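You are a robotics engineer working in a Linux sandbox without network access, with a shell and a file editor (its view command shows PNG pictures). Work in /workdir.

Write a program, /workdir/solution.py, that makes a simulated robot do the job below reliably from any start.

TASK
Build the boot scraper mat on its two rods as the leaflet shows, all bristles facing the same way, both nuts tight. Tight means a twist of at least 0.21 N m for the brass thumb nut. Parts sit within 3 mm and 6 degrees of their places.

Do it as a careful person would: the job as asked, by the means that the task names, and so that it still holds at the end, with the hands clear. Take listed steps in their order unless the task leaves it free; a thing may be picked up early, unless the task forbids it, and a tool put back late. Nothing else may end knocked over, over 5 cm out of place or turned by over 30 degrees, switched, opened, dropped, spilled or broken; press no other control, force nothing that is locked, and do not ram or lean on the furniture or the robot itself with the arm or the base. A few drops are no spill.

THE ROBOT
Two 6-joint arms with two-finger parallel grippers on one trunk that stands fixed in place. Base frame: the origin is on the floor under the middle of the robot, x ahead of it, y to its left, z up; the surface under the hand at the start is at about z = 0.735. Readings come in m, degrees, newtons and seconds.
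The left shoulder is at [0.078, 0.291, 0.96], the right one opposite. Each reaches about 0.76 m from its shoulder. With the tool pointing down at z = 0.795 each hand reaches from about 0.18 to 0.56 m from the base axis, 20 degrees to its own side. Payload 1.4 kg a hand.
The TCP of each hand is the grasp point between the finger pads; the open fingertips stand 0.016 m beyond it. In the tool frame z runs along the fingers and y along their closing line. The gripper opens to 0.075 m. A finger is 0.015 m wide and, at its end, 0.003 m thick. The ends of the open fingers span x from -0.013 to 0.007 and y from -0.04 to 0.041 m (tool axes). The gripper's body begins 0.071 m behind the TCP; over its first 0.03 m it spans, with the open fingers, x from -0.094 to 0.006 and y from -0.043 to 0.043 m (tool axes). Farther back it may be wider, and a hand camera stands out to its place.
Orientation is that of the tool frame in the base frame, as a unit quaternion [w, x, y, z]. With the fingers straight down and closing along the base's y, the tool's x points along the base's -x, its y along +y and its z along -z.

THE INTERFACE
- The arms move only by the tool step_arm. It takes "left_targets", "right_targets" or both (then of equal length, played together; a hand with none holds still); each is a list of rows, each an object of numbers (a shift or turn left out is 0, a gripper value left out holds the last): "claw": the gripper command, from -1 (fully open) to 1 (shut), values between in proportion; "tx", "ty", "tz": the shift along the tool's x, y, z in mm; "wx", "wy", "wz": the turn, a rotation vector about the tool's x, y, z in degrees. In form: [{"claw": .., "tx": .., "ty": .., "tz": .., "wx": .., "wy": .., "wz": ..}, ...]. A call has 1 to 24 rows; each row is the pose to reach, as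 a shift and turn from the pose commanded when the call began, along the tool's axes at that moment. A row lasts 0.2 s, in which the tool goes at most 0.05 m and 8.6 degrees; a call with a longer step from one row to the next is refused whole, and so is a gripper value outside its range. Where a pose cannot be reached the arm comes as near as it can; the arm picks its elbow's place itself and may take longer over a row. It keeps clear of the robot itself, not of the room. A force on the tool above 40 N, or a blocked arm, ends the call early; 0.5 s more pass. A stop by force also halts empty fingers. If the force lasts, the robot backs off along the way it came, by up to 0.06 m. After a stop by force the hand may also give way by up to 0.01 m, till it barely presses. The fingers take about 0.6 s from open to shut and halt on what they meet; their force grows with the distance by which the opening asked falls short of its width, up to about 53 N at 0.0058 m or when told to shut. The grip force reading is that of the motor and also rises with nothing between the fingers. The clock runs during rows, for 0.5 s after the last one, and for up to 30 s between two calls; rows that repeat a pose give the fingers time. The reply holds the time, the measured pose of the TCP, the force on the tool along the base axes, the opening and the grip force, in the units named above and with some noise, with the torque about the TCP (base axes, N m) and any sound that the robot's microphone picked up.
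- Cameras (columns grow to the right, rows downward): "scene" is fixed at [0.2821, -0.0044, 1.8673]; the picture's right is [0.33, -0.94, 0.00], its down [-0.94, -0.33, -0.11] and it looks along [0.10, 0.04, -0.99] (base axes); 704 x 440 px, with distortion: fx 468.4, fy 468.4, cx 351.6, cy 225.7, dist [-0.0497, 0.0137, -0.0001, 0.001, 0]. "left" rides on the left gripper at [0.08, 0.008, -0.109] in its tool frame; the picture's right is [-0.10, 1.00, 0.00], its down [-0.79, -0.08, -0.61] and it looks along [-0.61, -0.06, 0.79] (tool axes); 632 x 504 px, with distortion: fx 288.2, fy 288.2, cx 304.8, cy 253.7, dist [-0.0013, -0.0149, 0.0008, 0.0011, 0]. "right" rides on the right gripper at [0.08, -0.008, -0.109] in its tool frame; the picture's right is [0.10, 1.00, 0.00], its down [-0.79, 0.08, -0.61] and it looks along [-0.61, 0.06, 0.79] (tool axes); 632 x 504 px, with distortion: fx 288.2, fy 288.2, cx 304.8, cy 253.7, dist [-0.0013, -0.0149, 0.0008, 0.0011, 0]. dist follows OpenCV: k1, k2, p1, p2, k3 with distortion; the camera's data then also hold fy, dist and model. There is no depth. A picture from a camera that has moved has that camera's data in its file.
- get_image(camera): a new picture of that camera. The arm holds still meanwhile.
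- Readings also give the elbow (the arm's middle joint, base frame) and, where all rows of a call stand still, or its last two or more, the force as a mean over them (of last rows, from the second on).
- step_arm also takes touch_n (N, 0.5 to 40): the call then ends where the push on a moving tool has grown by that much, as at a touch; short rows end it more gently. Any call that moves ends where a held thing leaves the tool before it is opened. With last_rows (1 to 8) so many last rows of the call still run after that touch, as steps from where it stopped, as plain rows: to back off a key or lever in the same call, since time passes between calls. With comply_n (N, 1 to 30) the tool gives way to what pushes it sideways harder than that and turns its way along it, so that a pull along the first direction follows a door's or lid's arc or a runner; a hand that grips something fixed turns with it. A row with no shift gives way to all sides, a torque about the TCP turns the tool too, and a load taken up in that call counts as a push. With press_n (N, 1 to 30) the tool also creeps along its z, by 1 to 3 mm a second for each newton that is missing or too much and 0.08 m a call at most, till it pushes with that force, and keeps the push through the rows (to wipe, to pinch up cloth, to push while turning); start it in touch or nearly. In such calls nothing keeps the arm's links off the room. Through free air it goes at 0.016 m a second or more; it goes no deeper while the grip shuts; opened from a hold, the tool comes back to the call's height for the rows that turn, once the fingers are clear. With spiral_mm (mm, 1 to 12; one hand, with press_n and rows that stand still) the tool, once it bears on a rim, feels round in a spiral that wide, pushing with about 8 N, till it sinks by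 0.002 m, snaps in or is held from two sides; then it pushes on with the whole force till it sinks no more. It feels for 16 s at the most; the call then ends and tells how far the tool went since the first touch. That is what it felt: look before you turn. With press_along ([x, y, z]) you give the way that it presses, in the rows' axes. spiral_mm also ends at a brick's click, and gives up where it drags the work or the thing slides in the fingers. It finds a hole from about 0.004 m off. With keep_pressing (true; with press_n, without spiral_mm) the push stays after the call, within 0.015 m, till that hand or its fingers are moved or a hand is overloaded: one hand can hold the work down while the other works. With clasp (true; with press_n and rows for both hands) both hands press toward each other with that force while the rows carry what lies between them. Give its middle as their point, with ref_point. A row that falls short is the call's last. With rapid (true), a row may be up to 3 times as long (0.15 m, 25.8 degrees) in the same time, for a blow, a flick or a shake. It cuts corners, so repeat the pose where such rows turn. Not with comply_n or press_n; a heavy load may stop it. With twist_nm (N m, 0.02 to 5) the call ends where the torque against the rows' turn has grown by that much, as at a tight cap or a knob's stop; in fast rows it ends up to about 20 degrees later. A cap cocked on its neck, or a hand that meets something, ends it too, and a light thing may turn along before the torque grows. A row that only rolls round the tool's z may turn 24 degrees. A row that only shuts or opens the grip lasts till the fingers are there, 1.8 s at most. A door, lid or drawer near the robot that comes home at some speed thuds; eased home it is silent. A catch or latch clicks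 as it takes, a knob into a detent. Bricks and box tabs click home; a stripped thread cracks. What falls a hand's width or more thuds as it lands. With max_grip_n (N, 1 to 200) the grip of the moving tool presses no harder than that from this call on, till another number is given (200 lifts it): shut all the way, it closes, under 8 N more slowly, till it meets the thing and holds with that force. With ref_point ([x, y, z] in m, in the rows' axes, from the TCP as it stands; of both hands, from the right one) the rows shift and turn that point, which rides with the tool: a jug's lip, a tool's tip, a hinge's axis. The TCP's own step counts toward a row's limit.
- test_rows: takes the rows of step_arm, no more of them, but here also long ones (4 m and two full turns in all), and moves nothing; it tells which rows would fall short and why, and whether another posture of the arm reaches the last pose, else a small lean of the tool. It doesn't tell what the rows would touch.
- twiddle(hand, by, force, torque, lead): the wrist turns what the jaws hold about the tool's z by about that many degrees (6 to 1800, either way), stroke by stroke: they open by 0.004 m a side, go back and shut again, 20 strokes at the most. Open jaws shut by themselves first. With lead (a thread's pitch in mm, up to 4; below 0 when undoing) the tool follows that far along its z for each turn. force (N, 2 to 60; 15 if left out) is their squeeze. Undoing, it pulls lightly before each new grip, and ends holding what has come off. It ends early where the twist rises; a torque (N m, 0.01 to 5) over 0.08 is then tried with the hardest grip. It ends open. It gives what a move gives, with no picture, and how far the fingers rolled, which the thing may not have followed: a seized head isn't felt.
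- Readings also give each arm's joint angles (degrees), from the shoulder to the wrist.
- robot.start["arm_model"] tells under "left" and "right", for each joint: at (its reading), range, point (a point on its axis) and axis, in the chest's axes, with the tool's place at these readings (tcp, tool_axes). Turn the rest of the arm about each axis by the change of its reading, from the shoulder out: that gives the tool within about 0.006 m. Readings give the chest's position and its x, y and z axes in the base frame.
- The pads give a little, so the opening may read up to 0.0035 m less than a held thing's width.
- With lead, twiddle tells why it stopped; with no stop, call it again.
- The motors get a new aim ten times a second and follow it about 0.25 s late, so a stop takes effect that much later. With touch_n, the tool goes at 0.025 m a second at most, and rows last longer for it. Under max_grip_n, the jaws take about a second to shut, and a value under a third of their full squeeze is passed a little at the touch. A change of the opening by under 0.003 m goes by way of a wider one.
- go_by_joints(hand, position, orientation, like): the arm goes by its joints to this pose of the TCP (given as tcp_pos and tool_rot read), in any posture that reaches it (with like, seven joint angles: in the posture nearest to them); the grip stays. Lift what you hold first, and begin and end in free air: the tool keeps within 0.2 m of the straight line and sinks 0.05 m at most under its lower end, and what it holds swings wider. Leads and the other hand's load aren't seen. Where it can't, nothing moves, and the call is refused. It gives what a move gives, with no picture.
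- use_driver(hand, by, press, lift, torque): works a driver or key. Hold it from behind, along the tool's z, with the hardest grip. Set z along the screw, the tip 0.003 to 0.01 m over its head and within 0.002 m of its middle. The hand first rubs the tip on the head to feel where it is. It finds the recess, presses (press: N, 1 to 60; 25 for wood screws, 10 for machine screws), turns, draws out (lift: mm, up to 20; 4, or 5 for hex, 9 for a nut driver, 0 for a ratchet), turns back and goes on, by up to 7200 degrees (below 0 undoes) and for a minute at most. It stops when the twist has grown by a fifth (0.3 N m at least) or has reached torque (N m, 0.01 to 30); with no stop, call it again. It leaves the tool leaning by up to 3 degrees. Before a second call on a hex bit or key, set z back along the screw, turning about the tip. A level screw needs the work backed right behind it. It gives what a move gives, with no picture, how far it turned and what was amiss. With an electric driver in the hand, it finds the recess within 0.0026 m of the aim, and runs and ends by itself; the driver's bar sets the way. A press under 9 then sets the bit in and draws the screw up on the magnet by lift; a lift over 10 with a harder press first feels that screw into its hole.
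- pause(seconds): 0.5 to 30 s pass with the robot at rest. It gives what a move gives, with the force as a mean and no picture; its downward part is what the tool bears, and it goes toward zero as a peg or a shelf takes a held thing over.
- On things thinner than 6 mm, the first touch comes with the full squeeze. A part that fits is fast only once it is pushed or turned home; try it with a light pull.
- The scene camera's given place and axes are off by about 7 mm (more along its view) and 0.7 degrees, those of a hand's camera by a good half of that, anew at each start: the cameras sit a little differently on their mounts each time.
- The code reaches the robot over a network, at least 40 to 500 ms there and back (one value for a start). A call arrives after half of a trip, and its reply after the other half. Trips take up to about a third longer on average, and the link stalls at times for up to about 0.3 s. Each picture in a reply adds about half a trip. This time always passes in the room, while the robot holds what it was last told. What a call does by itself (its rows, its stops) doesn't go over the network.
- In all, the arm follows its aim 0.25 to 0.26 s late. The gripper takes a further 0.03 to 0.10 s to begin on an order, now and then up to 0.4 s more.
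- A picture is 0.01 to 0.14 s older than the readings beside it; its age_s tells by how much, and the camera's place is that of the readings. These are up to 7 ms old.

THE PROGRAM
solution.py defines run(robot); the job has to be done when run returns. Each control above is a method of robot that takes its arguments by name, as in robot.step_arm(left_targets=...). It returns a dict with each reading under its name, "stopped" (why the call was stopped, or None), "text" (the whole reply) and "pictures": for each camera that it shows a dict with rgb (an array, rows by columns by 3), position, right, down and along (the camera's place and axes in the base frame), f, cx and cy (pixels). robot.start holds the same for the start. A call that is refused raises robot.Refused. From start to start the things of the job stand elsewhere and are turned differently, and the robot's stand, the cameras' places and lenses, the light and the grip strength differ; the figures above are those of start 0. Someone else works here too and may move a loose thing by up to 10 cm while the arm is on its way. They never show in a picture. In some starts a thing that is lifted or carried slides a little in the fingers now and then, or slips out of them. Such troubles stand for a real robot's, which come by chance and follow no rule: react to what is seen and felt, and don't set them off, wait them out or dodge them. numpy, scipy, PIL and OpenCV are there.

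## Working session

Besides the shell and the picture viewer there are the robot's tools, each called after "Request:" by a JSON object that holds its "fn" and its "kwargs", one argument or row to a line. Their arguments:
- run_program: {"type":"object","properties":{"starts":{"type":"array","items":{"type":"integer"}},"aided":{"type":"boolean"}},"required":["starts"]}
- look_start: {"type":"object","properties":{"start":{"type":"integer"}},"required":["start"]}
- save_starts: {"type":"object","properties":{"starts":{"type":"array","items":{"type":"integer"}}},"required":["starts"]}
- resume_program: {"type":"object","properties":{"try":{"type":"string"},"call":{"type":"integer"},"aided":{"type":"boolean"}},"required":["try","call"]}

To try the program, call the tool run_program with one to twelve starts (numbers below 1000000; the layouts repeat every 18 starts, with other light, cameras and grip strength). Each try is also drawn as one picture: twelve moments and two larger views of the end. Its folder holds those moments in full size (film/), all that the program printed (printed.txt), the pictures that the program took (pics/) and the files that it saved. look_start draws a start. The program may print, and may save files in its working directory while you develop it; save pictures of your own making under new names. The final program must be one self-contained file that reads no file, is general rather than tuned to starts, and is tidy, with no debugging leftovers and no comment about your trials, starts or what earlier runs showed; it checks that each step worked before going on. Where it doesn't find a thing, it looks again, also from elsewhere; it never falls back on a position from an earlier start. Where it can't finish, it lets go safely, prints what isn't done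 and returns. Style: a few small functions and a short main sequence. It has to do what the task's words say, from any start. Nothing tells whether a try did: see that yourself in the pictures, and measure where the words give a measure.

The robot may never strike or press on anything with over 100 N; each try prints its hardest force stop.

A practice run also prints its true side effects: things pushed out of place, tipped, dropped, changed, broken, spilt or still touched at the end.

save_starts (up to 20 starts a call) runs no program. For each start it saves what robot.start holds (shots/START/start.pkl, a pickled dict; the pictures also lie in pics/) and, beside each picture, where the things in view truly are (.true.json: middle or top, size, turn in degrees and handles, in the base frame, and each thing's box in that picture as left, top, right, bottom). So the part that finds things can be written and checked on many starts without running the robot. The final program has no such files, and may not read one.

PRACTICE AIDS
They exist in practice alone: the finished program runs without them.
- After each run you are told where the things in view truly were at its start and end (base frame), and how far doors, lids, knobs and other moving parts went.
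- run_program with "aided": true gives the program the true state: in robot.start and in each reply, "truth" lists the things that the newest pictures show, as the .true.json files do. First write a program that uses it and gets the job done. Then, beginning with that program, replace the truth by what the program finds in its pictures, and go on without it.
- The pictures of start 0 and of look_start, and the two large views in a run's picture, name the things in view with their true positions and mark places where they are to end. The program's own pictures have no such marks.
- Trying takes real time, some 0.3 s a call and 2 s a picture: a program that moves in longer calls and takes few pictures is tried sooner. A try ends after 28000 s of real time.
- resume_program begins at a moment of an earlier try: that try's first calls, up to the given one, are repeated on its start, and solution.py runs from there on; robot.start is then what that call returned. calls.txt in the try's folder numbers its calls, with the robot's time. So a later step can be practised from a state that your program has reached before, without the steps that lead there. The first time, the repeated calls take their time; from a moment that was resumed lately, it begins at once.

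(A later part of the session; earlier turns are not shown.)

```bash
cd /workdir && cat src/c_model.py src/d_parts.py src/e_arm.py
```

```text
# ---------------------------------------------------------------- where an arm truly is

Sighting = namedtuple('Sighting', 'read camera slopes misses')

OFFSETS, FLEX, MOUNT, STAND = (slice(k, k + 6) for k in range(0, 24, 6))
USUAL_FLEX = np.array([0, 0.08, -0.05, 0.33, 0.5, 0])
JOINT_PLAY = np.array([0.08, 0.1, 0.1, 0.12, 0.12, 0.15])


def read_pose(reply, name):
    pose = shift(*reply[name + '_tcp_pos'])
    pose[:3, :3] = Rotation.from_quat(np.roll(reply[name + '_tool_rot'], -1)).as_matrix()
    return pose


class Model:
    """Tells an arm's true poses from its readings, and learns that from sightings of the fixture.

    Its terms are the joints' offsets, their flex under gravity, the camera's mount and the fixture's stand."""

    def __init__(self, name, start):
        self.side = 1 if name == 'left' else -1
        self.foot = shift(0.06, 0.3 * self.side, 0.96)
        self.lens = self.given_lens = inv(read_pose(start, name)) @ given_pose(start['pictures'][name])
        self.fixture = shift(0.45, 0, BOARD_LEVEL)
        self.terms, self.sightings = np.zeros(24), []
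        self.prior = np.diag([1, 1, 1, 2, 2.5, 3.5] + [0.01, 0.06, 0.12, 0.25, 0.5, 0.5] + [0.0] * 12)
        self.prior[MOUNT, MOUNT], self.prior[STAND, STAND] = doubt(0.003, 0.006, 0.35, 0.35), doubt(0.03, 0.002, 0.05, 1)
        self.spread = self.prior

    @property
    def stand(self):
        """The foot of the arm in the fixture's frame."""
        return inv(self.fixture @ to_pose(self.terms[STAND])) @ self.foot

    @property
    def mount(self):
        """The camera in the tool's frame."""
        return self.lens @ to_pose(self.terms[MOUNT])

    def error(self, joints, terms=None):
        """How far the true joint angles lie from the read ones."""
        terms = self.terms if terms is None else terms
        return terms[..., OFFSETS] + (terms[..., FLEX] + USUAL_FLEX) * gravity_torques(joints)

    def reading(self, joints):
        return joints - self.error(joints - self.error(joints))

    def tool(self, joints):
        return self.stand @ link_frames(joints)[-1]

    def solve(self, tool):
        return solve_joints(inv(self.stand) @ tool)

    def room(self, joints):
        """How many degrees the joints are from the nearest end of their range."""
        read = (joints - self.terms[OFFSETS]) * [-self.side, 1, 1, 1, self.side, -self.side] + READ_ZERO
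        return np.nan_to_num(np.minimum(read - READ_RANGE[0], READ_RANGE[1] - read).min(-1), nan=-99)

    def camera(self, read, terms):
        stand = inv(self.fixture @ to_pose(terms[..., STAND])) @ self.foot
        return stand @ link_frames(read + self.error(read, terms))[-1] @ self.lens @ to_pose(terms[..., MOUNT])

    def expect(self, read):
        """The camera's pose, and how far the fixture may seem off from there: in all, and by the joints' play."""
        poses = self.camera(read, self.terms + np.vstack([np.zeros(24), 1e-3 * np.eye(24)]))
        slopes = to_step(poses[0] @ inv(poses[1:])).T / 1e-3
        play = np.hstack([slopes[:, OFFSETS] * JOINT_PLAY, slopes[:, MOUNT] @ doubt(2e-4, 2e-4, 0.03, 0.03)])
        return poses[0], widened(slopes @ self.spread, play), play

    def learn(self, read, camera, fit):
        """Adds a sighting, given the fit of the fixture as seen from camera."""
        blur = fit.slopes @ self.expect(read)[2]
        weight = inv(np.linalg.cholesky(np.eye(6) + blur @ blur.T))
        self.sightings.append(Sighting(read, inv(fit.pose) @ camera, weight @ fit.slopes, weight @ fit.misses))
        self.adjust()

    def learn_mount(self, pictures):
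        """Finds how the camera sits from where the open fingers show in its pictures."""
        views = [View(picture, self.lens, np.full(3, 140.0)) for picture in pictures]
        spread = to_step(self.lens @ to_pose(1e-3 * self.prior[MOUNT, MOUNT].T) @ inv(self.lens)).T / 1e-3
        fit = locate(views, finger_edges(FULL_OPENING), np.eye(4), spread, (8, 5, 3, 2), 4)
        DEBUG('mount', round(fit.support, 2), (to_step(inv(self.lens) @ inv(fit.pose) @ self.lens) * 1e3)[:3].round(1), (self.terms[MOUNT] * 1e3)[:3].round(1))
        if fit.support > 0.65:
            self.lens, self.terms[MOUNT] = inv(fit.pose) @ self.lens, 0
            about_tips = inv(self.lens) @ to_pose(1e-3 * doubt(0.0006, 0.0006, 0.35, 0.35)) @ self.lens
            self.prior[MOUNT, MOUNT] = to_step(about_tips).T / 1e-3
            self.adjust()

    def adjust(self):
        """Solves the terms anew from all sightings."""
        seen = Sighting(*map(np.array, zip(*self.sightings)))
        for _ in range(4):
            terms = self.terms + np.vstack([np.zeros(24), 1e-4 * np.eye(24)])
            drift = seen.camera @ inv(self.camera(seen.read, terms[:, None]))
            misses = seen.misses + (seen.slopes @ to_step(drift)[..., None])[..., 0]
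            misses = (misses / np.sqrt(1 + (misses[0] ** 2).sum(1, keepdims=True) / 25)).reshape(25, -1)
            system = np.vstack([(misses[1:] - misses[0]).T / 1e-4, inv(self.prior)])
            self.terms = self.terms - np.linalg.lstsq(system, np.r_[misses[0], inv(self.prior) @ self.terms], rcond=None)[0]
        self.spread = inv(np.linalg.qr(system, 'r'))


# ---------------------------------------------------------------- the parts

Kind = namedtuple('Kind', 'name count shape height width long waist bite')

HOLE = 0.0045
SLAT = Kind('slat', 3, [BASE] + [Round((0, y, 0.0174), HOLE, 0, '') for y in (ROD_Y, -ROD_Y)], 0.018, 0.036, True, 0.011, 0.008)
BAR = Kind('bristle bar', 3, [Box((0.0047, 0, 0.011), (0.0133, 0.1346, 0.0109), 'light'),
                              Box((-0.018, 0, 0.0108), (0.0094, 0.1313, 0.0085), 'coir')]
           + [Round((0, y, 0.0219), HOLE, 0, '') for y in (ROD_Y, -ROD_Y)], 0.022, 0.046, True, 0.012, 0.009)
SPACER = Kind('spacer', 8, [Round((0, 0, 0.0078), 0.01175, 0.0074, 'black'), Round((0, 0, 0.0155), HOLE, 0, '')],
              0.016, 0.024, False, 0.0095, 0.007)
WASHER = Kind('washer', 2, [Round((0, 0, 0.001), 0.01175, 0.001, 'any'), Round((0, 0, 0.002), 0.0043, 0, '')],
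              0.002, 0.024, False, 0.001, 0.006)
NUT = Kind('nut', 2, [Round((0, 0, 0.0096), 0.0145, 0.005, 'brass'), Round((0, 0, 0.0023), 0.008, 0.0023, 'brass'),
                      Round((0, 0, 0.015), 0.0038, 0, '')], 0.015, 0.0295, False, 0.01, 0.0065)
KINDS = (BAR, SLAT, SPACER, NUT, WASHER)
CRADLE = [BASE] + RAILS + STOPS


class Part:
    """A part, with its pose: the origin is under its middle, a long part lies along y, bristles to -x."""

    def __init__(self, kind, pose):
        self.kind, self.pose, self.placed = kind, pose, False

    def blocks(self):
        return blocks_of(self.kind.shape, self.pose)

    def balls(self):
        """Balls that fill it, in its own frame."""
        if self.kind.long:
            middle = 0.018 - self.kind.width / 2
            return np.vstack([beads((middle + x, -0.125, self.kind.height / 2), (middle + x, 0.125, self.kind.height / 2),
                                    self.kind.height / 2, 14) for x in np.array([-0.5, 0.5]) * (self.kind.width - self.kind.height)])
        radius = min(self.kind.height / 2, 0.006)
        rim = place(turn(2, np.arange(0, 360, 45)), np.array([[self.kind.width / 2 - radius, 0, self.kind.height / 2]]))[:, 0]
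        return np.c_[rim, np.full(8, radius)]


def ground_under(point):
    """The height of what lies under a point: a peg, the board or the table."""
    if min(norm(point[:2] - peg.middle[:2]) for peg in PEGS) < 0.008:
        return 0.012
    return 0.0 if (abs(point[:2] - BOARD.middle[:2]) < BOARD.half[:2]).all() else TABLE_Z


def resting(kind, pose, bias=0.0):
    """The pose with which a part lies at that place; a long one may tip over the board's edge, the sooner for bias."""
    level = shift(*pose[:2, 3]) @ turn(2, heading(pose))
    if not kind.long:
        return shift(z=ground_under(pose[:3, 3])) @ level
    middle, half = kind.shape[0][:2]
    sole = np.array(list(product(np.linspace(-half[0], half[0], 5), np.linspace(-half[1], half[1], 28), [0])))
    ground = [ground_under(point) for point in place(level @ shift(middle[0]), sole)]
    height, across, along = linprog([1, bias, 0], -np.c_[np.ones(len(sole)), sole[:, :2]], np.negative(ground), bounds=(None, None)).x
    return level @ shift(middle[0], 0, height) @ turn(1, -np.degrees(across)) @ turn(0, np.degrees(along)) @ shift(-middle[0])


def fit_lying(views, kind, guess):
    """Fits a part that lies within about a centimetre of the guess; a washer's guess is its peg."""
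    if kind is WASHER:
        return refine(views, kind.shape, guess, doubt(0.0008, 0.0004, 1, 0))
    rough = np.diag([0.008, 0.008, 0.003, 1.5, 3, 3]) if kind.long else doubt(0.008, 0.001, 1, 0)
    fine = np.diag([0.004, 0.004, 0.001, 0.7, 2, 2]) if kind.long else doubt(0.004, 0.0005, 0.5, 0)
    fits = []
    for bias in (-0.006, 0.006, 0, 0):
        if len(fits) < 2 or max(fit.support for fit in fits) < 0.65:
            pose = search(views, kind.shape, resting(kind, guess, bias), rough, (5, 3, 2), 0.3 * len(fits), 150)
            fits.append(refine(views, kind.shape, resting(kind, pose, bias), fine, pose))
    return max(fits, key=lambda fit: fit.merit)


def best_views(views, kind, pose, count):
    """The views that show most of a part."""
    def worth(view):
        edge, pixel = view.edges(kind.shape, pose)
        return (edge.weight / pixel).sum() * (1 + unit(view.eye - pose[:3, 3])[2])
    return sorted(views, key=worth, reverse=True)[:count]


def find_parts(views, kind, count, known):
    """Finds up to count parts of a kind that lie about, apart from the known parts."""
    yaws = np.arange(0, 360 if kind is BAR else 180, 5) if kind.long else [0]
    guesses = [shift(*peg.middle) for peg in PEGS] if kind is WASHER else likely_places(top_view(views), kind.shape, yaws, count + 3)
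    taken = blocks_of(CRADLE) + [block for part in known for block in part.blocks()]
    fits = [fit_lying(best_views(views, kind, resting(kind, guess), 4), kind, resting(kind, guess)) for guess in guesses]
    parts = []
    for fit in sorted(fits, key=lambda fit: -fit.merit):
        part = Part(kind, fit.pose)
        clear = gap_to_blocks(place_balls(part.pose, part.balls()), taken) > -0.45 * min(kind.height, 0.012)
        DEBUG(kind.name, round(fit.merit, 2), round(fit.contrast, 2), round(fit.support, 2), fit.shown.round(), clear, STEP(part.pose))
        if fit.merit > 0.25 and fit.shown.sum() > 20 and clear and len(parts) < count:
            parts.append(part)
            taken += part.blocks()
    return parts


# ---------------------------------------------------------------- moving an arm

ROW_KEYS = ('tx', 'ty', 'tz', 'wx', 'wy', 'wz')
FRICTION = np.array([0.2, 0.4, 0.48, 0.35, 0.4, 0.27])
NOTHING = np.zeros((0, 4))


def paced(waypoints, metres, degrees):
    """Joint angles along a path, so close that the tool goes and turns no more than given between them."""
    rows = []
    for start, end in zip(waypoints, waypoints[1:]):
        fine = np.linspace(start, end, 41)
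        tools = link_frames(fine)[-1]
        steps = to_step(inv(tools[:-1]) @ tools[1:])
        cost = np.max([norm(steps[:, :3], axis=1) / metres, norm(steps[:, 3:], axis=1) / degrees,
                       abs(np.diff(fine, axis=0)).max(1) / (1.3 * degrees)], axis=0) + 1e-9
        cost = np.r_[0, np.cumsum(cost)]
        shares = np.interp(np.linspace(0, cost[-1], int(cost[-1]) + 2)[1:], cost, np.linspace(0, 1, 41))
        rows.extend(start + np.outer(shares, end - start))
    return np.array(rows)


def between(start, end, count):
    """Poses on the straight way from start to end."""
    return start @ to_pose(np.outer(np.linspace(0, 1, count), to_step(inv(start) @ end)))


class Arm:
    """One arm. Joint angles are true ones, apart from those named read and aim."""

    def __init__(self, robot, name):
        self.robot, self.name, self.model = robot, name, Model(name, robot.start)
        self.other = self.white = self.view = self.load = self.hold = self.width = None
        self.claw = -1.0
        self.note(robot.start)
        self.aim = self.read

    def note(self, reply):
        self.read = solve_joints(inv(self.model.foot) @ read_pose(reply, self.name))
        self.opening = reply[self.name + '_grip_width']
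        self.reply = reply
        if self.load:
            self.load.pose = self.tool @ self.hold

    @property
    def joints(self):
        return self.read + self.model.error(self.read)

    @property
    def tool(self):
        return self.model.tool(self.joints)

    def balls(self, joints=None, opening=None, cargo=None):
        """The balls that fill the links, and those that fill the hand with its cargo."""
        frames = [self.model.stand @ frame for frame in link_frames(self.joints if joints is None else joints)]
        hand = hand_balls(self.opening if opening is None else opening)
        hand = hand if cargo is None else np.vstack([hand, cargo])
        links = np.concatenate([place_balls(frames[k], balls) for k, balls in LINK_BALLS.items()], -2)
        return links, place_balls(frames[-1], hand)

    def cargo(self):
        """The balls of what it holds, in the tool's frame."""
        return place_balls(self.hold, self.load.balls()) if self.load else NOTHING

    def send(self, aims, **options):
        """Plays rows, given as joint angles to be read; tells why the arm stopped early, if it did."""
        for first in range(0, len(aims), 24):
            batch = aims[first:first + 24]
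            steps = to_step(inv(link_frames(self.aim)[-1]) @ link_frames(batch)[-1]) * [1000, 1000, 1000, 1, 1, 1]
            rows = [dict(zip(ROW_KEYS, step), claw=self.claw) for step in steps.tolist()]
            reply = self.robot.step_arm(**{self.name + '_targets': rows}, **options)
            self.note(reply)
            self.other.note(reply)
            self.aim = self.read if reply['stopped'] else batch[-1]
            TRACE(self, batch, options, reply)
            if reply['stopped']:
                return reply['stopped']
        return None

    def follow(self, waypoints, metres=0.035, degrees=6.5, **options):
        """Goes by the joints through the waypoints, aiming ahead of each joint by the angle that its friction takes."""
        waypoints = np.atleast_2d(waypoints)
        reads = np.vstack([self.read, paced([self.read, *self.model.reading(waypoints)], metres, degrees)])
        if abs(reads[-1] - reads[-2]).max() > 1.5:
            reads = np.vstack([reads[:-1], reads[-2] + np.outer([0.6, 0.9, 1], reads[-1] - reads[-2])])
        aims, behind = [self.aim], self.read
        for read in reads[1:]:
            behind = np.clip(behind, read - 0.08, read + 0.08)
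            aims.append(read + FRICTION * (read - behind) / 0.08)
        return self.send(paced(aims, 0.048, 8.3), **options)

    def settle(self, waypoints, within=0.0015, **options):
        """Goes to a place in free air and corrects until the fingers are within that distance of it."""
        goal = np.atleast_2d(waypoints)[-1]
        spots = np.vstack([np.zeros((1, 4)), self.cargo()])[:, :3]
        for _ in range(5):
            stopped = self.follow(waypoints, **options)
            if stopped:
                return stopped
            self.aim, waypoints = self.aim + 0.5 * (self.joints - goal), goal
            miss = (place(self.tool, spots) - place(self.model.tool(goal), spots)) * [1, 1, 0.5]
            DEBUG('   settle', (abs(miss).max(0) * [1e3, 1e3, 2e3]).round(1), (self.joints - goal).round(2))
            if norm(miss, axis=1).max() < within:
                break
        return None

    def way_to(self, tool, start=None):
        """The joint angles along the straight way to a tool pose."""
        start = self.tool if start is None else start
        return self.model.solve(between(start, tool, int(norm((tool - start)[:3, 3]) / 0.015) + 3)[1:])

    def open(self, opening, **options):
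        self.claw = float(np.clip(1 - 2 * opening / FULL_OPENING, -1, 1))
        self.send(np.array([self.aim]), **options)
```

Request:
{"fn": "run_program", "kwargs": {
  "starts": [0,17,4]
}}

```text
start 0: the program ran to its end; ended at 149 s after 78 calls; force stops 0; side effects: mat nut0 is still touched; picture: runs/010_start0/film.png
truly, at the start (base frame, m): coir bristle bar middle [0.441, 0.174, 0.758], turned 0.0 degrees; black spacer middle [0.369, -0.096, 0.755], turned -55.0 degrees; black spacer middle [0.405, -0.018, 0.755], turned 128.0 degrees; dark wooden slat middle [0.442, -0.245, 0.756], turned 0.0 degrees; black spacer middle [0.319, -0.116, 0.755], turned 42.0 degrees; black spacer middle [0.278, -0.261, 0.755], turned -95.0 degrees; coir bristle bar middle [0.441, 0.251, 0.758], turned 0.0 degrees; black spacer middle [0.313, -0.051, 0.755], turned -15.0 degrees; black spacer middle [0.275, 0.071, 0.755], turned -69.0 degrees; dark wooden slat middle [0.442, -0.315, 0.756], turned 0.0 degrees; black spacer middle [0.536, 0.048, 0.755], turned 137.0 degrees; black spacer middle [0.281, 0.003, 0.755], turned 103.0 degrees; coir bristle bar middle [0.441, 0.328, 0.758], turned 0.0 degrees; dark wooden slat middle [0.447, -0.429, 0.756], turned 178.0 degrees; wide washer middle [0.321, 0.107, 0.76], turned 90.0 degrees; wide washer middle [0.386, 0.107, 0.76], turned 90.0 degrees
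truly, at the end (base frame, m): coir bristle bar middle [0.441, 0.174, 0.758], turned 0.0 degrees; black spacer middle [0.369, -0.096, 0.755], turned -55.0 degrees; black spacer middle [0.405, -0.018, 0.755], turned 128.0 degrees; dark wooden slat middle [0.442, -0.245, 0.756], turned 0.0 degrees; black spacer middle [0.319, -0.116, 0.755], turned 42.0 degrees; coir bristle bar middle [0.441, 0.251, 0.758], turned 0.0 degrees; black spacer middle [0.313, -0.051, 0.755], turned -15.0 degrees; black spacer middle [0.275, 0.071, 0.755], turned -69.0 degrees; dark wooden slat middle [0.442, -0.315, 0.756], turned 0.0 degrees; black spacer middle [0.536, 0.048, 0.755], turned 137.0 degrees; black spacer middle [0.281, 0.003, 0.755], turned 103.0 degrees; coir bristle bar middle [0.441, 0.328, 0.758], turned 0.0 degrees; dark wooden slat middle [0.447, -0.429, 0.756], turned 178.0 degrees; wide washer middle [0.321, 0.107, 0.76], turned 90.0 degrees; wide washer middle [0.386, 0.107, 0.76], turned 90.0 degrees; brass thumb nut middle [0.477, -0.133, 0.97], turned -31.0 degrees
[3, 3, 8, 2, 2] 0.48193100940919775 -0.03249148300459556

start 17: the program crashed; ended at 160 s after 78 calls; force stops 1, the hardest at 41 N; side effects: none; picture: runs/010_start17/film.png
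truly, at the start (base frame, m): coir bristle bar middle [0.541, 0.224, 0.758], turned 0.0 degrees; black spacer middle [0.631, 0.013, 0.755], turned -160.0 degrees; black spacer middle [0.489, 0.105, 0.755], turned 117.0 degrees; dark wooden slat middle [0.542, -0.195, 0.756], turned 0.0 degrees; black spacer middle [0.636, 0.061, 0.755], turned 172.0 degrees; black spacer middle [0.418, -0.318, 0.755], turned -102.0 degrees; coir bristle bar middle [0.541, 0.301, 0.758], turned 0.0 degrees; black spacer middle [0.401, 0.094, 0.755], turned 169.0 degrees; black spacer middle [0.515, 0.051, 0.755], turned -156.0 degrees; dark wooden slat middle [0.542, -0.265, 0.756], turned 0.0 degrees; black spacer middle [0.487, -0.013, 0.755], turned 90.0 degrees; black spacer middle [0.398, -0.147, 0.755], turned 28.0 degrees; coir bristle bar middle [0.538, 0.452, 0.746], turned -179.0 degrees; dark wooden slat middle [0.57, -0.41, 0.752], turned 15.0 degrees; wide washer middle [0.421, 0.157, 0.76], turned 90.0 degrees; wide washer middle [0.486, 0.157, 0.76], turned 90.0 degrees
truly, at the end (base frame, m): coir bristle bar middle [0.541, 0.224, 0.758], turned 0.0 degrees; black spacer middle [0.631, 0.013, 0.755], turned -160.0 degrees; black spacer middle [0.489, 0.105, 0.755], turned 117.0 degrees; dark wooden slat middle [0.542, -0.195, 0.756], turned 0.0 degrees; black spacer middle [0.636, 0.061, 0.755], turned 172.0 degrees; black spacer middle [0.418, -0.318, 0.755], turned -102.0 degrees; coir bristle bar middle [0.572, 0.016, 0.776], turned -90.0 degrees; black spacer middle [0.401, 0.094, 0.755], turned 169.0 degrees; black spacer middle [0.515, 0.051, 0.755], turned -156.0 degrees; dark wooden slat middle [0.542, -0.265, 0.756], turned 0.0 degrees; black spacer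 middle [0.486, -0.013, 0.755], turned 90.0 degrees; coir bristle bar middle [0.538, 0.452, 0.746], turned -179.0 degrees; dark wooden slat middle [0.57, -0.41, 0.752], turned 15.0 degrees; wide washer middle [0.421, 0.157, 0.76], turned 90.0 degrees; wide washer middle [0.486, 0.157, 0.76], turned 90.0 degrees; brass thumb nut middle [0.426, -0.094, 0.755], turned 169.0 degrees
[3, 3, 8, 2, 2] 0.578343865181475 0.017676084788057954
bristle bar on 0.69 [ 0.  -0.6 -0.7 -0.6  1.1 -0.1]
Traceback (most recent call last):
  File "solution.py", line 1534, in run
    try_long(cell, SLAT, 0.04)
    ~~~~~~~~^^^^^^^^^^^^^^^^^^
  File "solution.py", line 1453, in try_long
    grasp, side, meeting = plan_long(cell, kind, seat)
                           ~~~~~~~~~^^^^^^^^^^^^^^^^^^
  File "solution.py", line 1430, in plan_long
    raise Failed(f'no {kind.name} can be brought to the rods')
<run_path>.Failed: no slat can be brought to the rods

start 4: the program ran to its end; ended at 249 s after 148 calls; force stops 0; side effects: none; picture: runs/010_start4/film.png
truly, at the start (base frame, m): coir bristle bar middle [0.441, 0.124, 0.758], turned 0.0 degrees; black spacer middle [0.278, -0.033, 0.755], turned 58.0 degrees; black spacer middle [0.427, 0.062, 0.755], turned 71.0 degrees; dark wooden slat middle [0.442, -0.295, 0.756], turned 0.0 degrees; black spacer middle [0.536, -0.113, 0.755], turned 142.0 degrees; black spacer middle [0.334, -0.015, 0.755], turned 82.0 degrees; coir bristle bar middle [0.441, 0.201, 0.758], turned 0.0 degrees; black spacer middle [0.446, -0.25, 0.755], turned 91.0 degrees; black spacer middle [0.526, -0.161, 0.755], turned 112.0 degrees; dark wooden slat middle [0.442, -0.365, 0.756], turned 0.0 degrees; black spacer middle [0.395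, -0.087, 0.755], turned 63.0 degrees; black spacer middle [0.339, -0.156, 0.755], turned 143.0 degrees; coir bristle bar middle [0.441, 0.278, 0.758], turned 0.0 degrees; dark wooden slat middle [0.386, -0.511, 0.754], turned 40.0 degrees; wide washer middle [0.321, 0.057, 0.76], turned 90.0 degrees; wide washer middle [0.386, 0.057, 0.76], turned 90.0 degrees
truly, at the end (base frame, m): coir bristle bar middle [0.441, 0.124, 0.758], turned 0.0 degrees; black spacer middle [0.427, 0.062, 0.755], turned 71.0 degrees; dark wooden slat middle [0.442, -0.295, 0.756], turned 0.0 degrees; black spacer middle [0.536, -0.113, 0.755], turned 142.0 degrees; black spacer middle [0.334, -0.015, 0.755], turned 82.0 degrees; coir bristle bar middle [0.441, 0.201, 0.758], turned 0.0 degrees; black spacer middle [0.446, -0.25, 0.755], turned 91.0 degrees; black spacer middle [0.526, -0.161, 0.755], turned 112.0 degrees; dark wooden slat middle [0.442, -0.365, 0.756], turned 0.0 degrees; black spacer middle [0.395, -0.087, 0.755], turned 63.0 degrees; black spacer middle [0.339, -0.156, 0.755], turned 143.0 degrees; coir bristle bar middle [0.472, -0.084, 0.776], turned -90.0 degrees; dark wooden slat middle [0.476, -0.085, 0.827], turned -90.0 degrees; wide washer middle [0.321, 0.057, 0.76], turned 90.0 degrees; wide washer middle [0.386, 0.057, 0.76], turned 90.0 degrees; brass thumb nut middle [0.396, -0.02, 0.755], turned 39.0 degrees
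[3, 3, 8, 2, 2] 0.4798504495365942 -0.08155857941528125
bristle bar on 0.76 [ 0.4  1.  -0.9  0.1  0.7  0.1]
slat on 0.2 [-0.3  0.1 -0.2  0.3 -0.1 -0. ]
```

```bash
cd /workdir && cat src/f_cell.py src/g_survey.py src/h_pick.py
```

```text
# ---------------------------------------------------------------- the cell: both arms and what stands round them

FIXTURE = [BOARD] + CRADLE + RODS
FURNITURE = [Box((0, 0, TABLE_Z - 0.2), (1, 1.5, 0.2), ''), Box((0.455, 0, 0), (0.3, 1.5, 0.05), ''),
             Box((0.475, 0, 0), (0.3, 1.5, 0.26), '')]
ROBOT = [Box((0.045, 0, 0.868), (0.12, 0.46, 0.028), ''), Box((-0.04, 0, 1.0), (0.08, 0.07, 1.0), '')]
ROBOT_BALLS = np.array([[0.06, y, 0.925, 0.055] for y in (0.3, -0.3)])
PARKED = np.array([35, -25, 15, 75, 0, 0])


class Cell:
    def __init__(self, robot):
        self.robot, self.parts = robot, []
        self.arms = left, right = Arm(robot, 'left'), Arm(robot, 'right')
        left.other, right.other = right, left
        self.unseen = [Box((0, 0, 0), (1.5, 1.5, ROD_TOP + 0.02), '')]

    def loose(self, kind):
        return [part for part in self.parts if part.kind is kind and not part.placed]

    def part_blocks(self, *without):
        held = [arm.load for arm in self.arms]
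        return [block for part in self.parts if part not in without and part not in held for block in part.blocks()]

    def gaps(self, arm, joints, opening=None, cargo=None, without=(), alone=False):
        """For each set of joint angles, the least distance from the arm and its cargo to anything else."""
        links, hand = arm.balls(joints, opening, arm.cargo() if cargo is None else cargo)
        base = arm.model.stand @ inv(arm.model.foot)
        room = blocks_of(FIXTURE + PEGS + FURNITURE) + blocks_of(ROBOT, base) + self.part_blocks(*without)
        whole = np.concatenate([links, hand], -2)
        own = np.minimum(gap_to_balls(hand, links[:, :7]), gap_to_balls(hand, place_balls(base, ROBOT_BALLS)))
        gaps = np.min([gap_to_blocks(whole, room), gap_to_blocks(hand, blocks_of(self.unseen)), own - 0.005], axis=0)
        if not alone:
            gaps = np.minimum(gaps, gap_to_balls(whole, np.vstack(arm.other.balls(cargo=arm.other.cargo()))) - 0.012)
        ahead = place(inv(arm.model.stand), links[:, -1, :3])
        folded = (ahead[:, :2] * np.c_[np.cos(np.radians(joints[:, 0])), np.sin(np.radians(joints[:, 0]))]).sum(1) < 0.08
        return np.where(folded, -1, gaps)

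    def route(self, arm, goal, margin=0.018, **options):
        """Waypoints by which the arm gets to the goal clear of everything, or None."""
        ends = np.array([arm.joints, goal])
        end_gaps = self.gaps(arm, ends, **options)

        def free(start, end):
            joints = np.linspace(start, end, int(abs(end - start).max() / 2.5) + 2)
            relaxed = (end_gaps - 0.001 + 0.0008 * abs(joints[:, None] - ends).max(2)).min(1)
            return (self.gaps(arm, joints, **options) >= np.minimum(margin, relaxed)).all()

        if free(*ends):
            return ends[1:]
        nodes = ends[0] + RNG.uniform(-0.1, 1.1, (400, 1)) * (ends[1] - ends[0]) + RNG.normal(0, 1, (400, 6)) * RNG.uniform(5, 40, (400, 1))
        nodes = nodes[arm.model.room(nodes) > 4]
        nodes = np.vstack([ends, nodes[self.gaps(arm, nodes, **options) > margin][:120]])
        cost = 8 + norm((nodes[:, None] - nodes) * [1.3, 1.3, 1, 0.7, 0.7, 0.5], axis=2) ** 1.1
        checked = set()
        for _ in range(200):
            before = dijkstra(cost, indices=1, return_predecessors=True)[1]
            if before[0] < 0:
                break
            path = [0]
            while path[-1] != 1:
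                path.append(before[path[-1]])
            for edge in zip(path, path[1:]):
                if edge not in checked and not free(*nodes[list(edge)]):
                    cost[edge] = cost[edge[::-1]] = 0
                    break
                checked.add(edge)
            else:
                return nodes[path[1:]]
        return None

    def travel(self, arm, goal, settle=False, **options):
        """Takes the arm to the goal, parking the other one if that is in the way."""
        path = self.route(arm, goal, **options) if self.gaps(arm, goal[None], **options) >= self.gaps(
            arm, goal[None], alone=True, **options).clip(max=0.012) else None
        if path is None and not arm.other.load:
            self.park(arm.other)
            path = self.route(arm, goal, **options)
        if path is None:
            raise Failed(f'no free way for the {arm.name} arm')
        stopped = arm.settle(path) if settle else arm.follow(path)
        if stopped:
            raise Failed(f'the {arm.name} arm was stopped: {stopped}')

    def park(self, arm):
        goal = PARKED * [arm.model.side, 1, 1, 1, 1, 1]
        path = self.route(arm, goal) if abs(arm.joints - goal).max() > 8 else None
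        if path is not None:
            arm.follow(path)

    # ------------------------------------------------------------ looking

    def landmarks(self):
        return FIXTURE + [body._replace(middle=part.pose[:3, 3] + body.middle)
                          for part in self.parts if part.placed for body in part.kind.shape if body.half]

    def screens(self, *without):
        """What may hide a part from a camera, apart from the arms."""
        return blocks_of(CRADLE + RODS) + [block for part in self.parts if part not in without for block in part.blocks()]

    def snap(self, arm):
        """A view from the arm's camera, posed as the arm's model expects it."""
        picture = self.robot.get_image(camera=arm.name)['pictures'][arm.name]
        read = solve_joints(inv(arm.model.foot) @ given_pose(picture) @ inv(arm.model.given_lens))
        arm.view = self.view_of(arm, picture, read, arm.other.joints, arm.other.opening, arm.opening)
        return arm.view

    def view_of(self, arm, picture, read, other_joints, other_opening, opening):
        own = np.vstack(arm.balls(read + arm.model.error(read), opening))
        other = np.vstack(arm.other.balls(other_joints, other_opening)) + [0, 0, 0, 0.0005]
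        pose, spread, _ = arm.model.expect(read)
        view = View(picture, pose, arm.white, np.vstack([own, other]), blocks_of(ROBOT, arm.model.stand @ inv(arm.model.foot)))
        return view.but(spread=spread, taken=(arm, picture, read, other_joints, other_opening, opening))

    def fix(self, view, learn=True):
        """The view with its camera's pose corrected by the fixture's edges in it."""
        arm, _, read = view.taken[:3]
        screened = view.behind([block for part in self.parts if not part.placed for block in part.blocks()]).but(spread=EXACT)
        widths, attempts = ((8, 5, 3, 2), 10) if len(arm.model.sightings) < 5 else ((3, 2), 2)
        fit = locate([screened], self.landmarks(), np.eye(4), view.spread, widths, attempts)
        DEBUG('fix', arm.name, round(fit.support, 2), round(fit.contrast, 2), fit.shown.round(), STEP(fit.pose), 'sd', (norm(fit.spread, axis=1) * MM).round(1))
        SHOW('fix', [screened], self.landmarks(), fit.pose) if fit.support < 0.6 else None
        if fit.support > 0.6 and learn:
            arm.model.learn(read, view.pose, fit)
            view = self.view_of(*view.taken).but(pose=view.pose)
        return view.corrected(fit, 0.0003) if fit.support > 0.5 else view

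    def look(self, arm):
        return self.fix(self.snap(arm))

    def viewpoints(self, arm, target, near, far):
        """Joint angles that bring the target into the open half of the picture, and the cameras' poses there."""
        count = 8000
        tools = pointing(RNG.uniform(-120, 120, count), RNG.uniform(-30, 70, count)) @ turn(2, RNG.uniform(-100, 100, count))
        spots = unit(RNG.uniform((-0.45, -0.55, 1), (0.45, -0.25, 1), (count, 3))) * RNG.uniform(near, far, (count, 1))
        tools[:, :3, 3] = target - (tools[:, :3, :3] @ place(arm.model.mount, spots)[..., None])[..., 0]
        joints = arm.model.solve(tools)
        usable = arm.model.room(joints) > 7
        return joints[usable], tools[usable] @ arm.model.mount

    def first_free(self, arm, joints, merits, margin):
        """The best of the joint angles that are clear of everything, or None."""
        ranked = joints[np.argsort(-merits)[:900]]
        for first in range(0, len(ranked), 100):
            free = ranked[first:first + 100][self.gaps(arm, ranked[first:first + 100]) > margin]
            if len(free):
                return free[0]
        return None

    def look_down(self, arm, target, near=0.3, far=0.48):
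        """A view of the target from as steeply above as may be, in a posture unlike the earlier ones."""
        joints, cameras = self.viewpoints(arm, target, near, far)
        earlier = np.array([sighting.read for sighting in arm.model.sightings] + [arm.read])
        merits = unit(cameras[:, :3, 3] - target)[:, 2] + 0.003 * norm(joints[:, None] - earlier, axis=2).min(1).clip(max=60)
        goal = self.first_free(arm, joints, merits - 0.001 * norm(joints - arm.joints, axis=1), 0.025)
        if goal is None:
            return []
        self.travel(arm, goal)
        return [self.look(arm)]


# ---------------------------------------------------------------- getting to know the place

def find_fixture(cell, arm):
    """Looks for the base slat in its cradle, and gives the arm's model its first sighting."""
    home, found = arm.joints, []
    for swing in (0, -15, 20, -30, 40):
        arm.follow(home + [swing * arm.model.side, 0, 0, 0, 0, 0])
        view = cell.snap(arm)
        spread, view.spread = view.spread, EXACT
        for guess, attempts in zip(likely_places(top_view([view]), CRADLE, np.arange(-12, 13, 3), 3), (20, 4, 4)):
            fit = locate([view], FIXTURE, guess, spread, (14, 8, 4, 2), attempts, narrowed(spread, doubt(0.008, 0.014, 10, 4)))
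            DEBUG('fixture', arm.name, round(fit.support, 2), round(fit.contrast, 2), fit.shown.round(), STEP(fit.pose))
            found.append((fit.merit * min(fit.shown[0] / 150, 1), fit, view))
            if found[-1][0] > 0.45:
                break
        merit, fit, view = max(found, key=lambda entry: entry[0], default=(0, None, None))
        if merit > 0.45:
            break
    if merit < 0.3:
        raise Failed('the base slat with its rods was not found')
    SHOW('first', [view], FIXTURE, fit.pose)
    arm.model.fixture = arm.model.fixture @ shift(*fit.pose[:2, 3])
    arm.model.learn(view.taken[2], view.pose, fit)
    arm.white = view.corrected(fit, 0).board_colour()
    return view


def survey_targets(side):
    return np.array([(0, 0, 0.05), (-0.15, 0.12 * side, 0), (0.06, 0.1 * side, 0), (0, -0.05 * side, 0.1),
                     (-0.05, 0.33 * side, 0), (-0.04, 0.48 * side, 0)])


def calibrate(cell):
    """Lifts the hands, learns where both arms truly are, and gives the views taken meanwhile."""
    for arm in cell.arms:
        arm.follow(arm.joints + [0, -10, 0, 0, 0, 0])
    views = [find_fixture(cell, arm) for arm in cell.arms]
    for arm in cell.arms:
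        cell.park(arm.other)
        for target in survey_targets(arm.model.side):
            views += cell.look_down(arm, target)
        arm.model.learn_mount([view.picture for view in views if view.taken[0] is arm])
    cell.unseen = []
    return [cell.fix(cell.view_of(*view.taken), learn=False) for view in views]


def take_stock(cell, views):
    """Replaces the loose parts by those that the views show."""
    cell.parts = [part for part in cell.parts if part.placed or part in (arm.load for arm in cell.arms)]
    for kind in KINDS:
        screened = [view.behind(cell.screens()) for view in views]
        cell.parts += find_parts(screened, kind, kind.count - sum(part.kind is kind for part in cell.parts), cell.parts)


# ---------------------------------------------------------------- picking up and putting down

Grasp = namedtuple('Grasp', 'merit arm part grip opening')

PAD_REAR = np.array([(0.007, 0, 0.016), (0.007, 0, -0.02)])
PAD_FRONT = np.array([(0.007, 0, 0.016), (-0.004, 0, 0.016), (-0.02, 0, 0), (-0.039, 0, -0.02)])
ABOVE, HOVER = 0.075, 0.035
YAWS = np.arange(-180, 180, 10)


class Lost(Failed):
    """A part is not where it was thought to be."""


def pinch(kind, lean):
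    """The tool in the frame of a part that it holds from above, by the part's waist."""
    tool = pointing(0, lean)
    edges = [place(tool, edge) for edge in (PAD_REAR, PAD_FRONT)]
    height = edges[0][0, 2] + kind.bite
    return shift(-np.mean([np.interp(height, edge[:, 2], edge[:, 0]) for edge in edges]), 0, kind.waist - height) @ tool


def round_grips(kind, leans):
    return np.array([turn(2, YAWS) @ pinch(kind, lean) for lean in leans]).reshape(-1, 4, 4)


def reach_merit(cell, arm, tools, heights, **options):
    """For each tool pose, raised by each of the heights, the least gap, or -1 where the joints have no room."""
    merits = np.full(len(tools), 0.06)
    for height in heights:
        joints = arm.model.solve(shift(z=height) @ tools)
        room = arm.model.room(joints)
        merits[room < 5] = -1
        alive = merits > 0
        if alive.any():
            gaps = cell.gaps(arm, joints[alive], alone=True, **options)
            merits[alive] = np.minimum(merits[alive], np.minimum(gaps, room[alive] / 2000))
    return merits


def rate_grips(cell, arm, part, grips):
    """The grasps that can be made with these grips, which are tool poses in the part's frame; best first."""
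    grasps = []
    for play, penalty in ((0.018, 0), (0.01, 0.003)):
        opening = part.kind.width + play
        merits = reach_merit(cell, arm, part.pose @ grips, (0.005, 0.025, 0.05, ABOVE), opening=opening, cargo=NOTHING, without=[part])
        grasps += [Grasp(min(merit, 0.007) + 0.1 * merit - penalty, arm, part, grip, opening)
                   for merit, grip in zip(merits, grips) if merit > 0.002]
        if len(grasps) > 3:
            break
    return sorted(grasps, key=lambda grasp: -grasp.merit)


def seeming_pose(cell, arm, part):
    """Where a lying part seems to be from the arm that hovers over it."""
    view = cell.snap(arm).behind(cell.screens(part)).but(spread=EXACT)
    VIEWS('lying', [view], part.kind.name, part.pose)
    spread = np.diag([0.002, 0.002, 0.0015, 0.7, 1, 0.7]) if part.kind.long else doubt(0.0018, 0.0015, 0.7, 0)
    fit = locate([view], part.kind.shape, part.pose, spread, (5, 3, 2), 4)
    DEBUG('lying', part.kind.name, round(fit.contrast, 2), round(fit.support, 2), fit.shown, STEP(inv(part.pose) @ fit.pose))
    SHOW('lying', [view], part.kind.shape, fit.pose, 0.15 if part.kind.long else 0.04)
    if fit.shown[0] < 8:
        return part.pose
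    if fit.support < 0.4 or fit.contrast < 0.15 or norm((fit.pose - part.pose)[:3, 3]) > 0.008:
        raise Lost(f'a {part.kind.name} has been moved')
    return fit.pose


def close_on(arm, part, width, force=200):
    """Shuts the fingers on a part and checks that they hold it."""
    arm.open(0, max_grip_n=force)
    DEBUG('closed', part.kind.name, arm.opening, arm.reply[arm.name + '_grasp_force'])
    if not width - 0.006 < arm.opening < width + 0.003:
        return False
    arm.load, arm.hold, arm.width = part, inv(arm.tool) @ part.pose, arm.opening
    return True


def pick(cell, grasp):
    _, arm, part, grip, opening = grasp
    arm.open(opening)
    cell.travel(arm, arm.model.solve(shift(z=ABOVE) @ part.pose @ grip))
    arm.settle(arm.way_to(shift(z=HOVER) @ part.pose @ grip), 0.003)
    part.pose = seeming_pose(cell, arm, part)
    tool = part.pose @ grip
    stopped = arm.settle(arm.way_to(tool), 0.002, metres=0.01)
    DEBUG('at grasp', STEP(inv(tool) @ arm.tool), 'dz', ((arm.tool - tool)[2, 3] * 1e3).round(1))
    held = not stopped and close_on(arm, part, part.kind.width)
    if held:
        arm.hold = shift(y=-(arm.hold @ grip)[1, 3]) @ arm.hold
    else:
        arm.open(opening)
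    arm.follow(arm.way_to(shift(z=ABOVE) @ tool), metres=0.015)
    if not held:
        raise Lost(f'a {part.kind.name} was not grasped')


def let_go(arm, opening):
    arm.load = None
    arm.open(opening)


def put_down(cell, arm, pose):
    """Stands the part in the arm's hand at that pose."""
    part, tool = arm.load, pose @ inv(arm.hold)
    cell.travel(arm, arm.model.solve(shift(z=ABOVE) @ tool))
    arm.settle(arm.way_to(shift(z=0.02) @ tool), 0.003)
    arm.follow(arm.way_to(shift(z=-0.002) @ tool), metres=0.007)
    let_go(arm, part.kind.width + 0.02)
    part.pose = resting(part.kind, part.pose)
    arm.follow(arm.way_to(shift(z=ABOVE) @ tool), metres=0.015)
```

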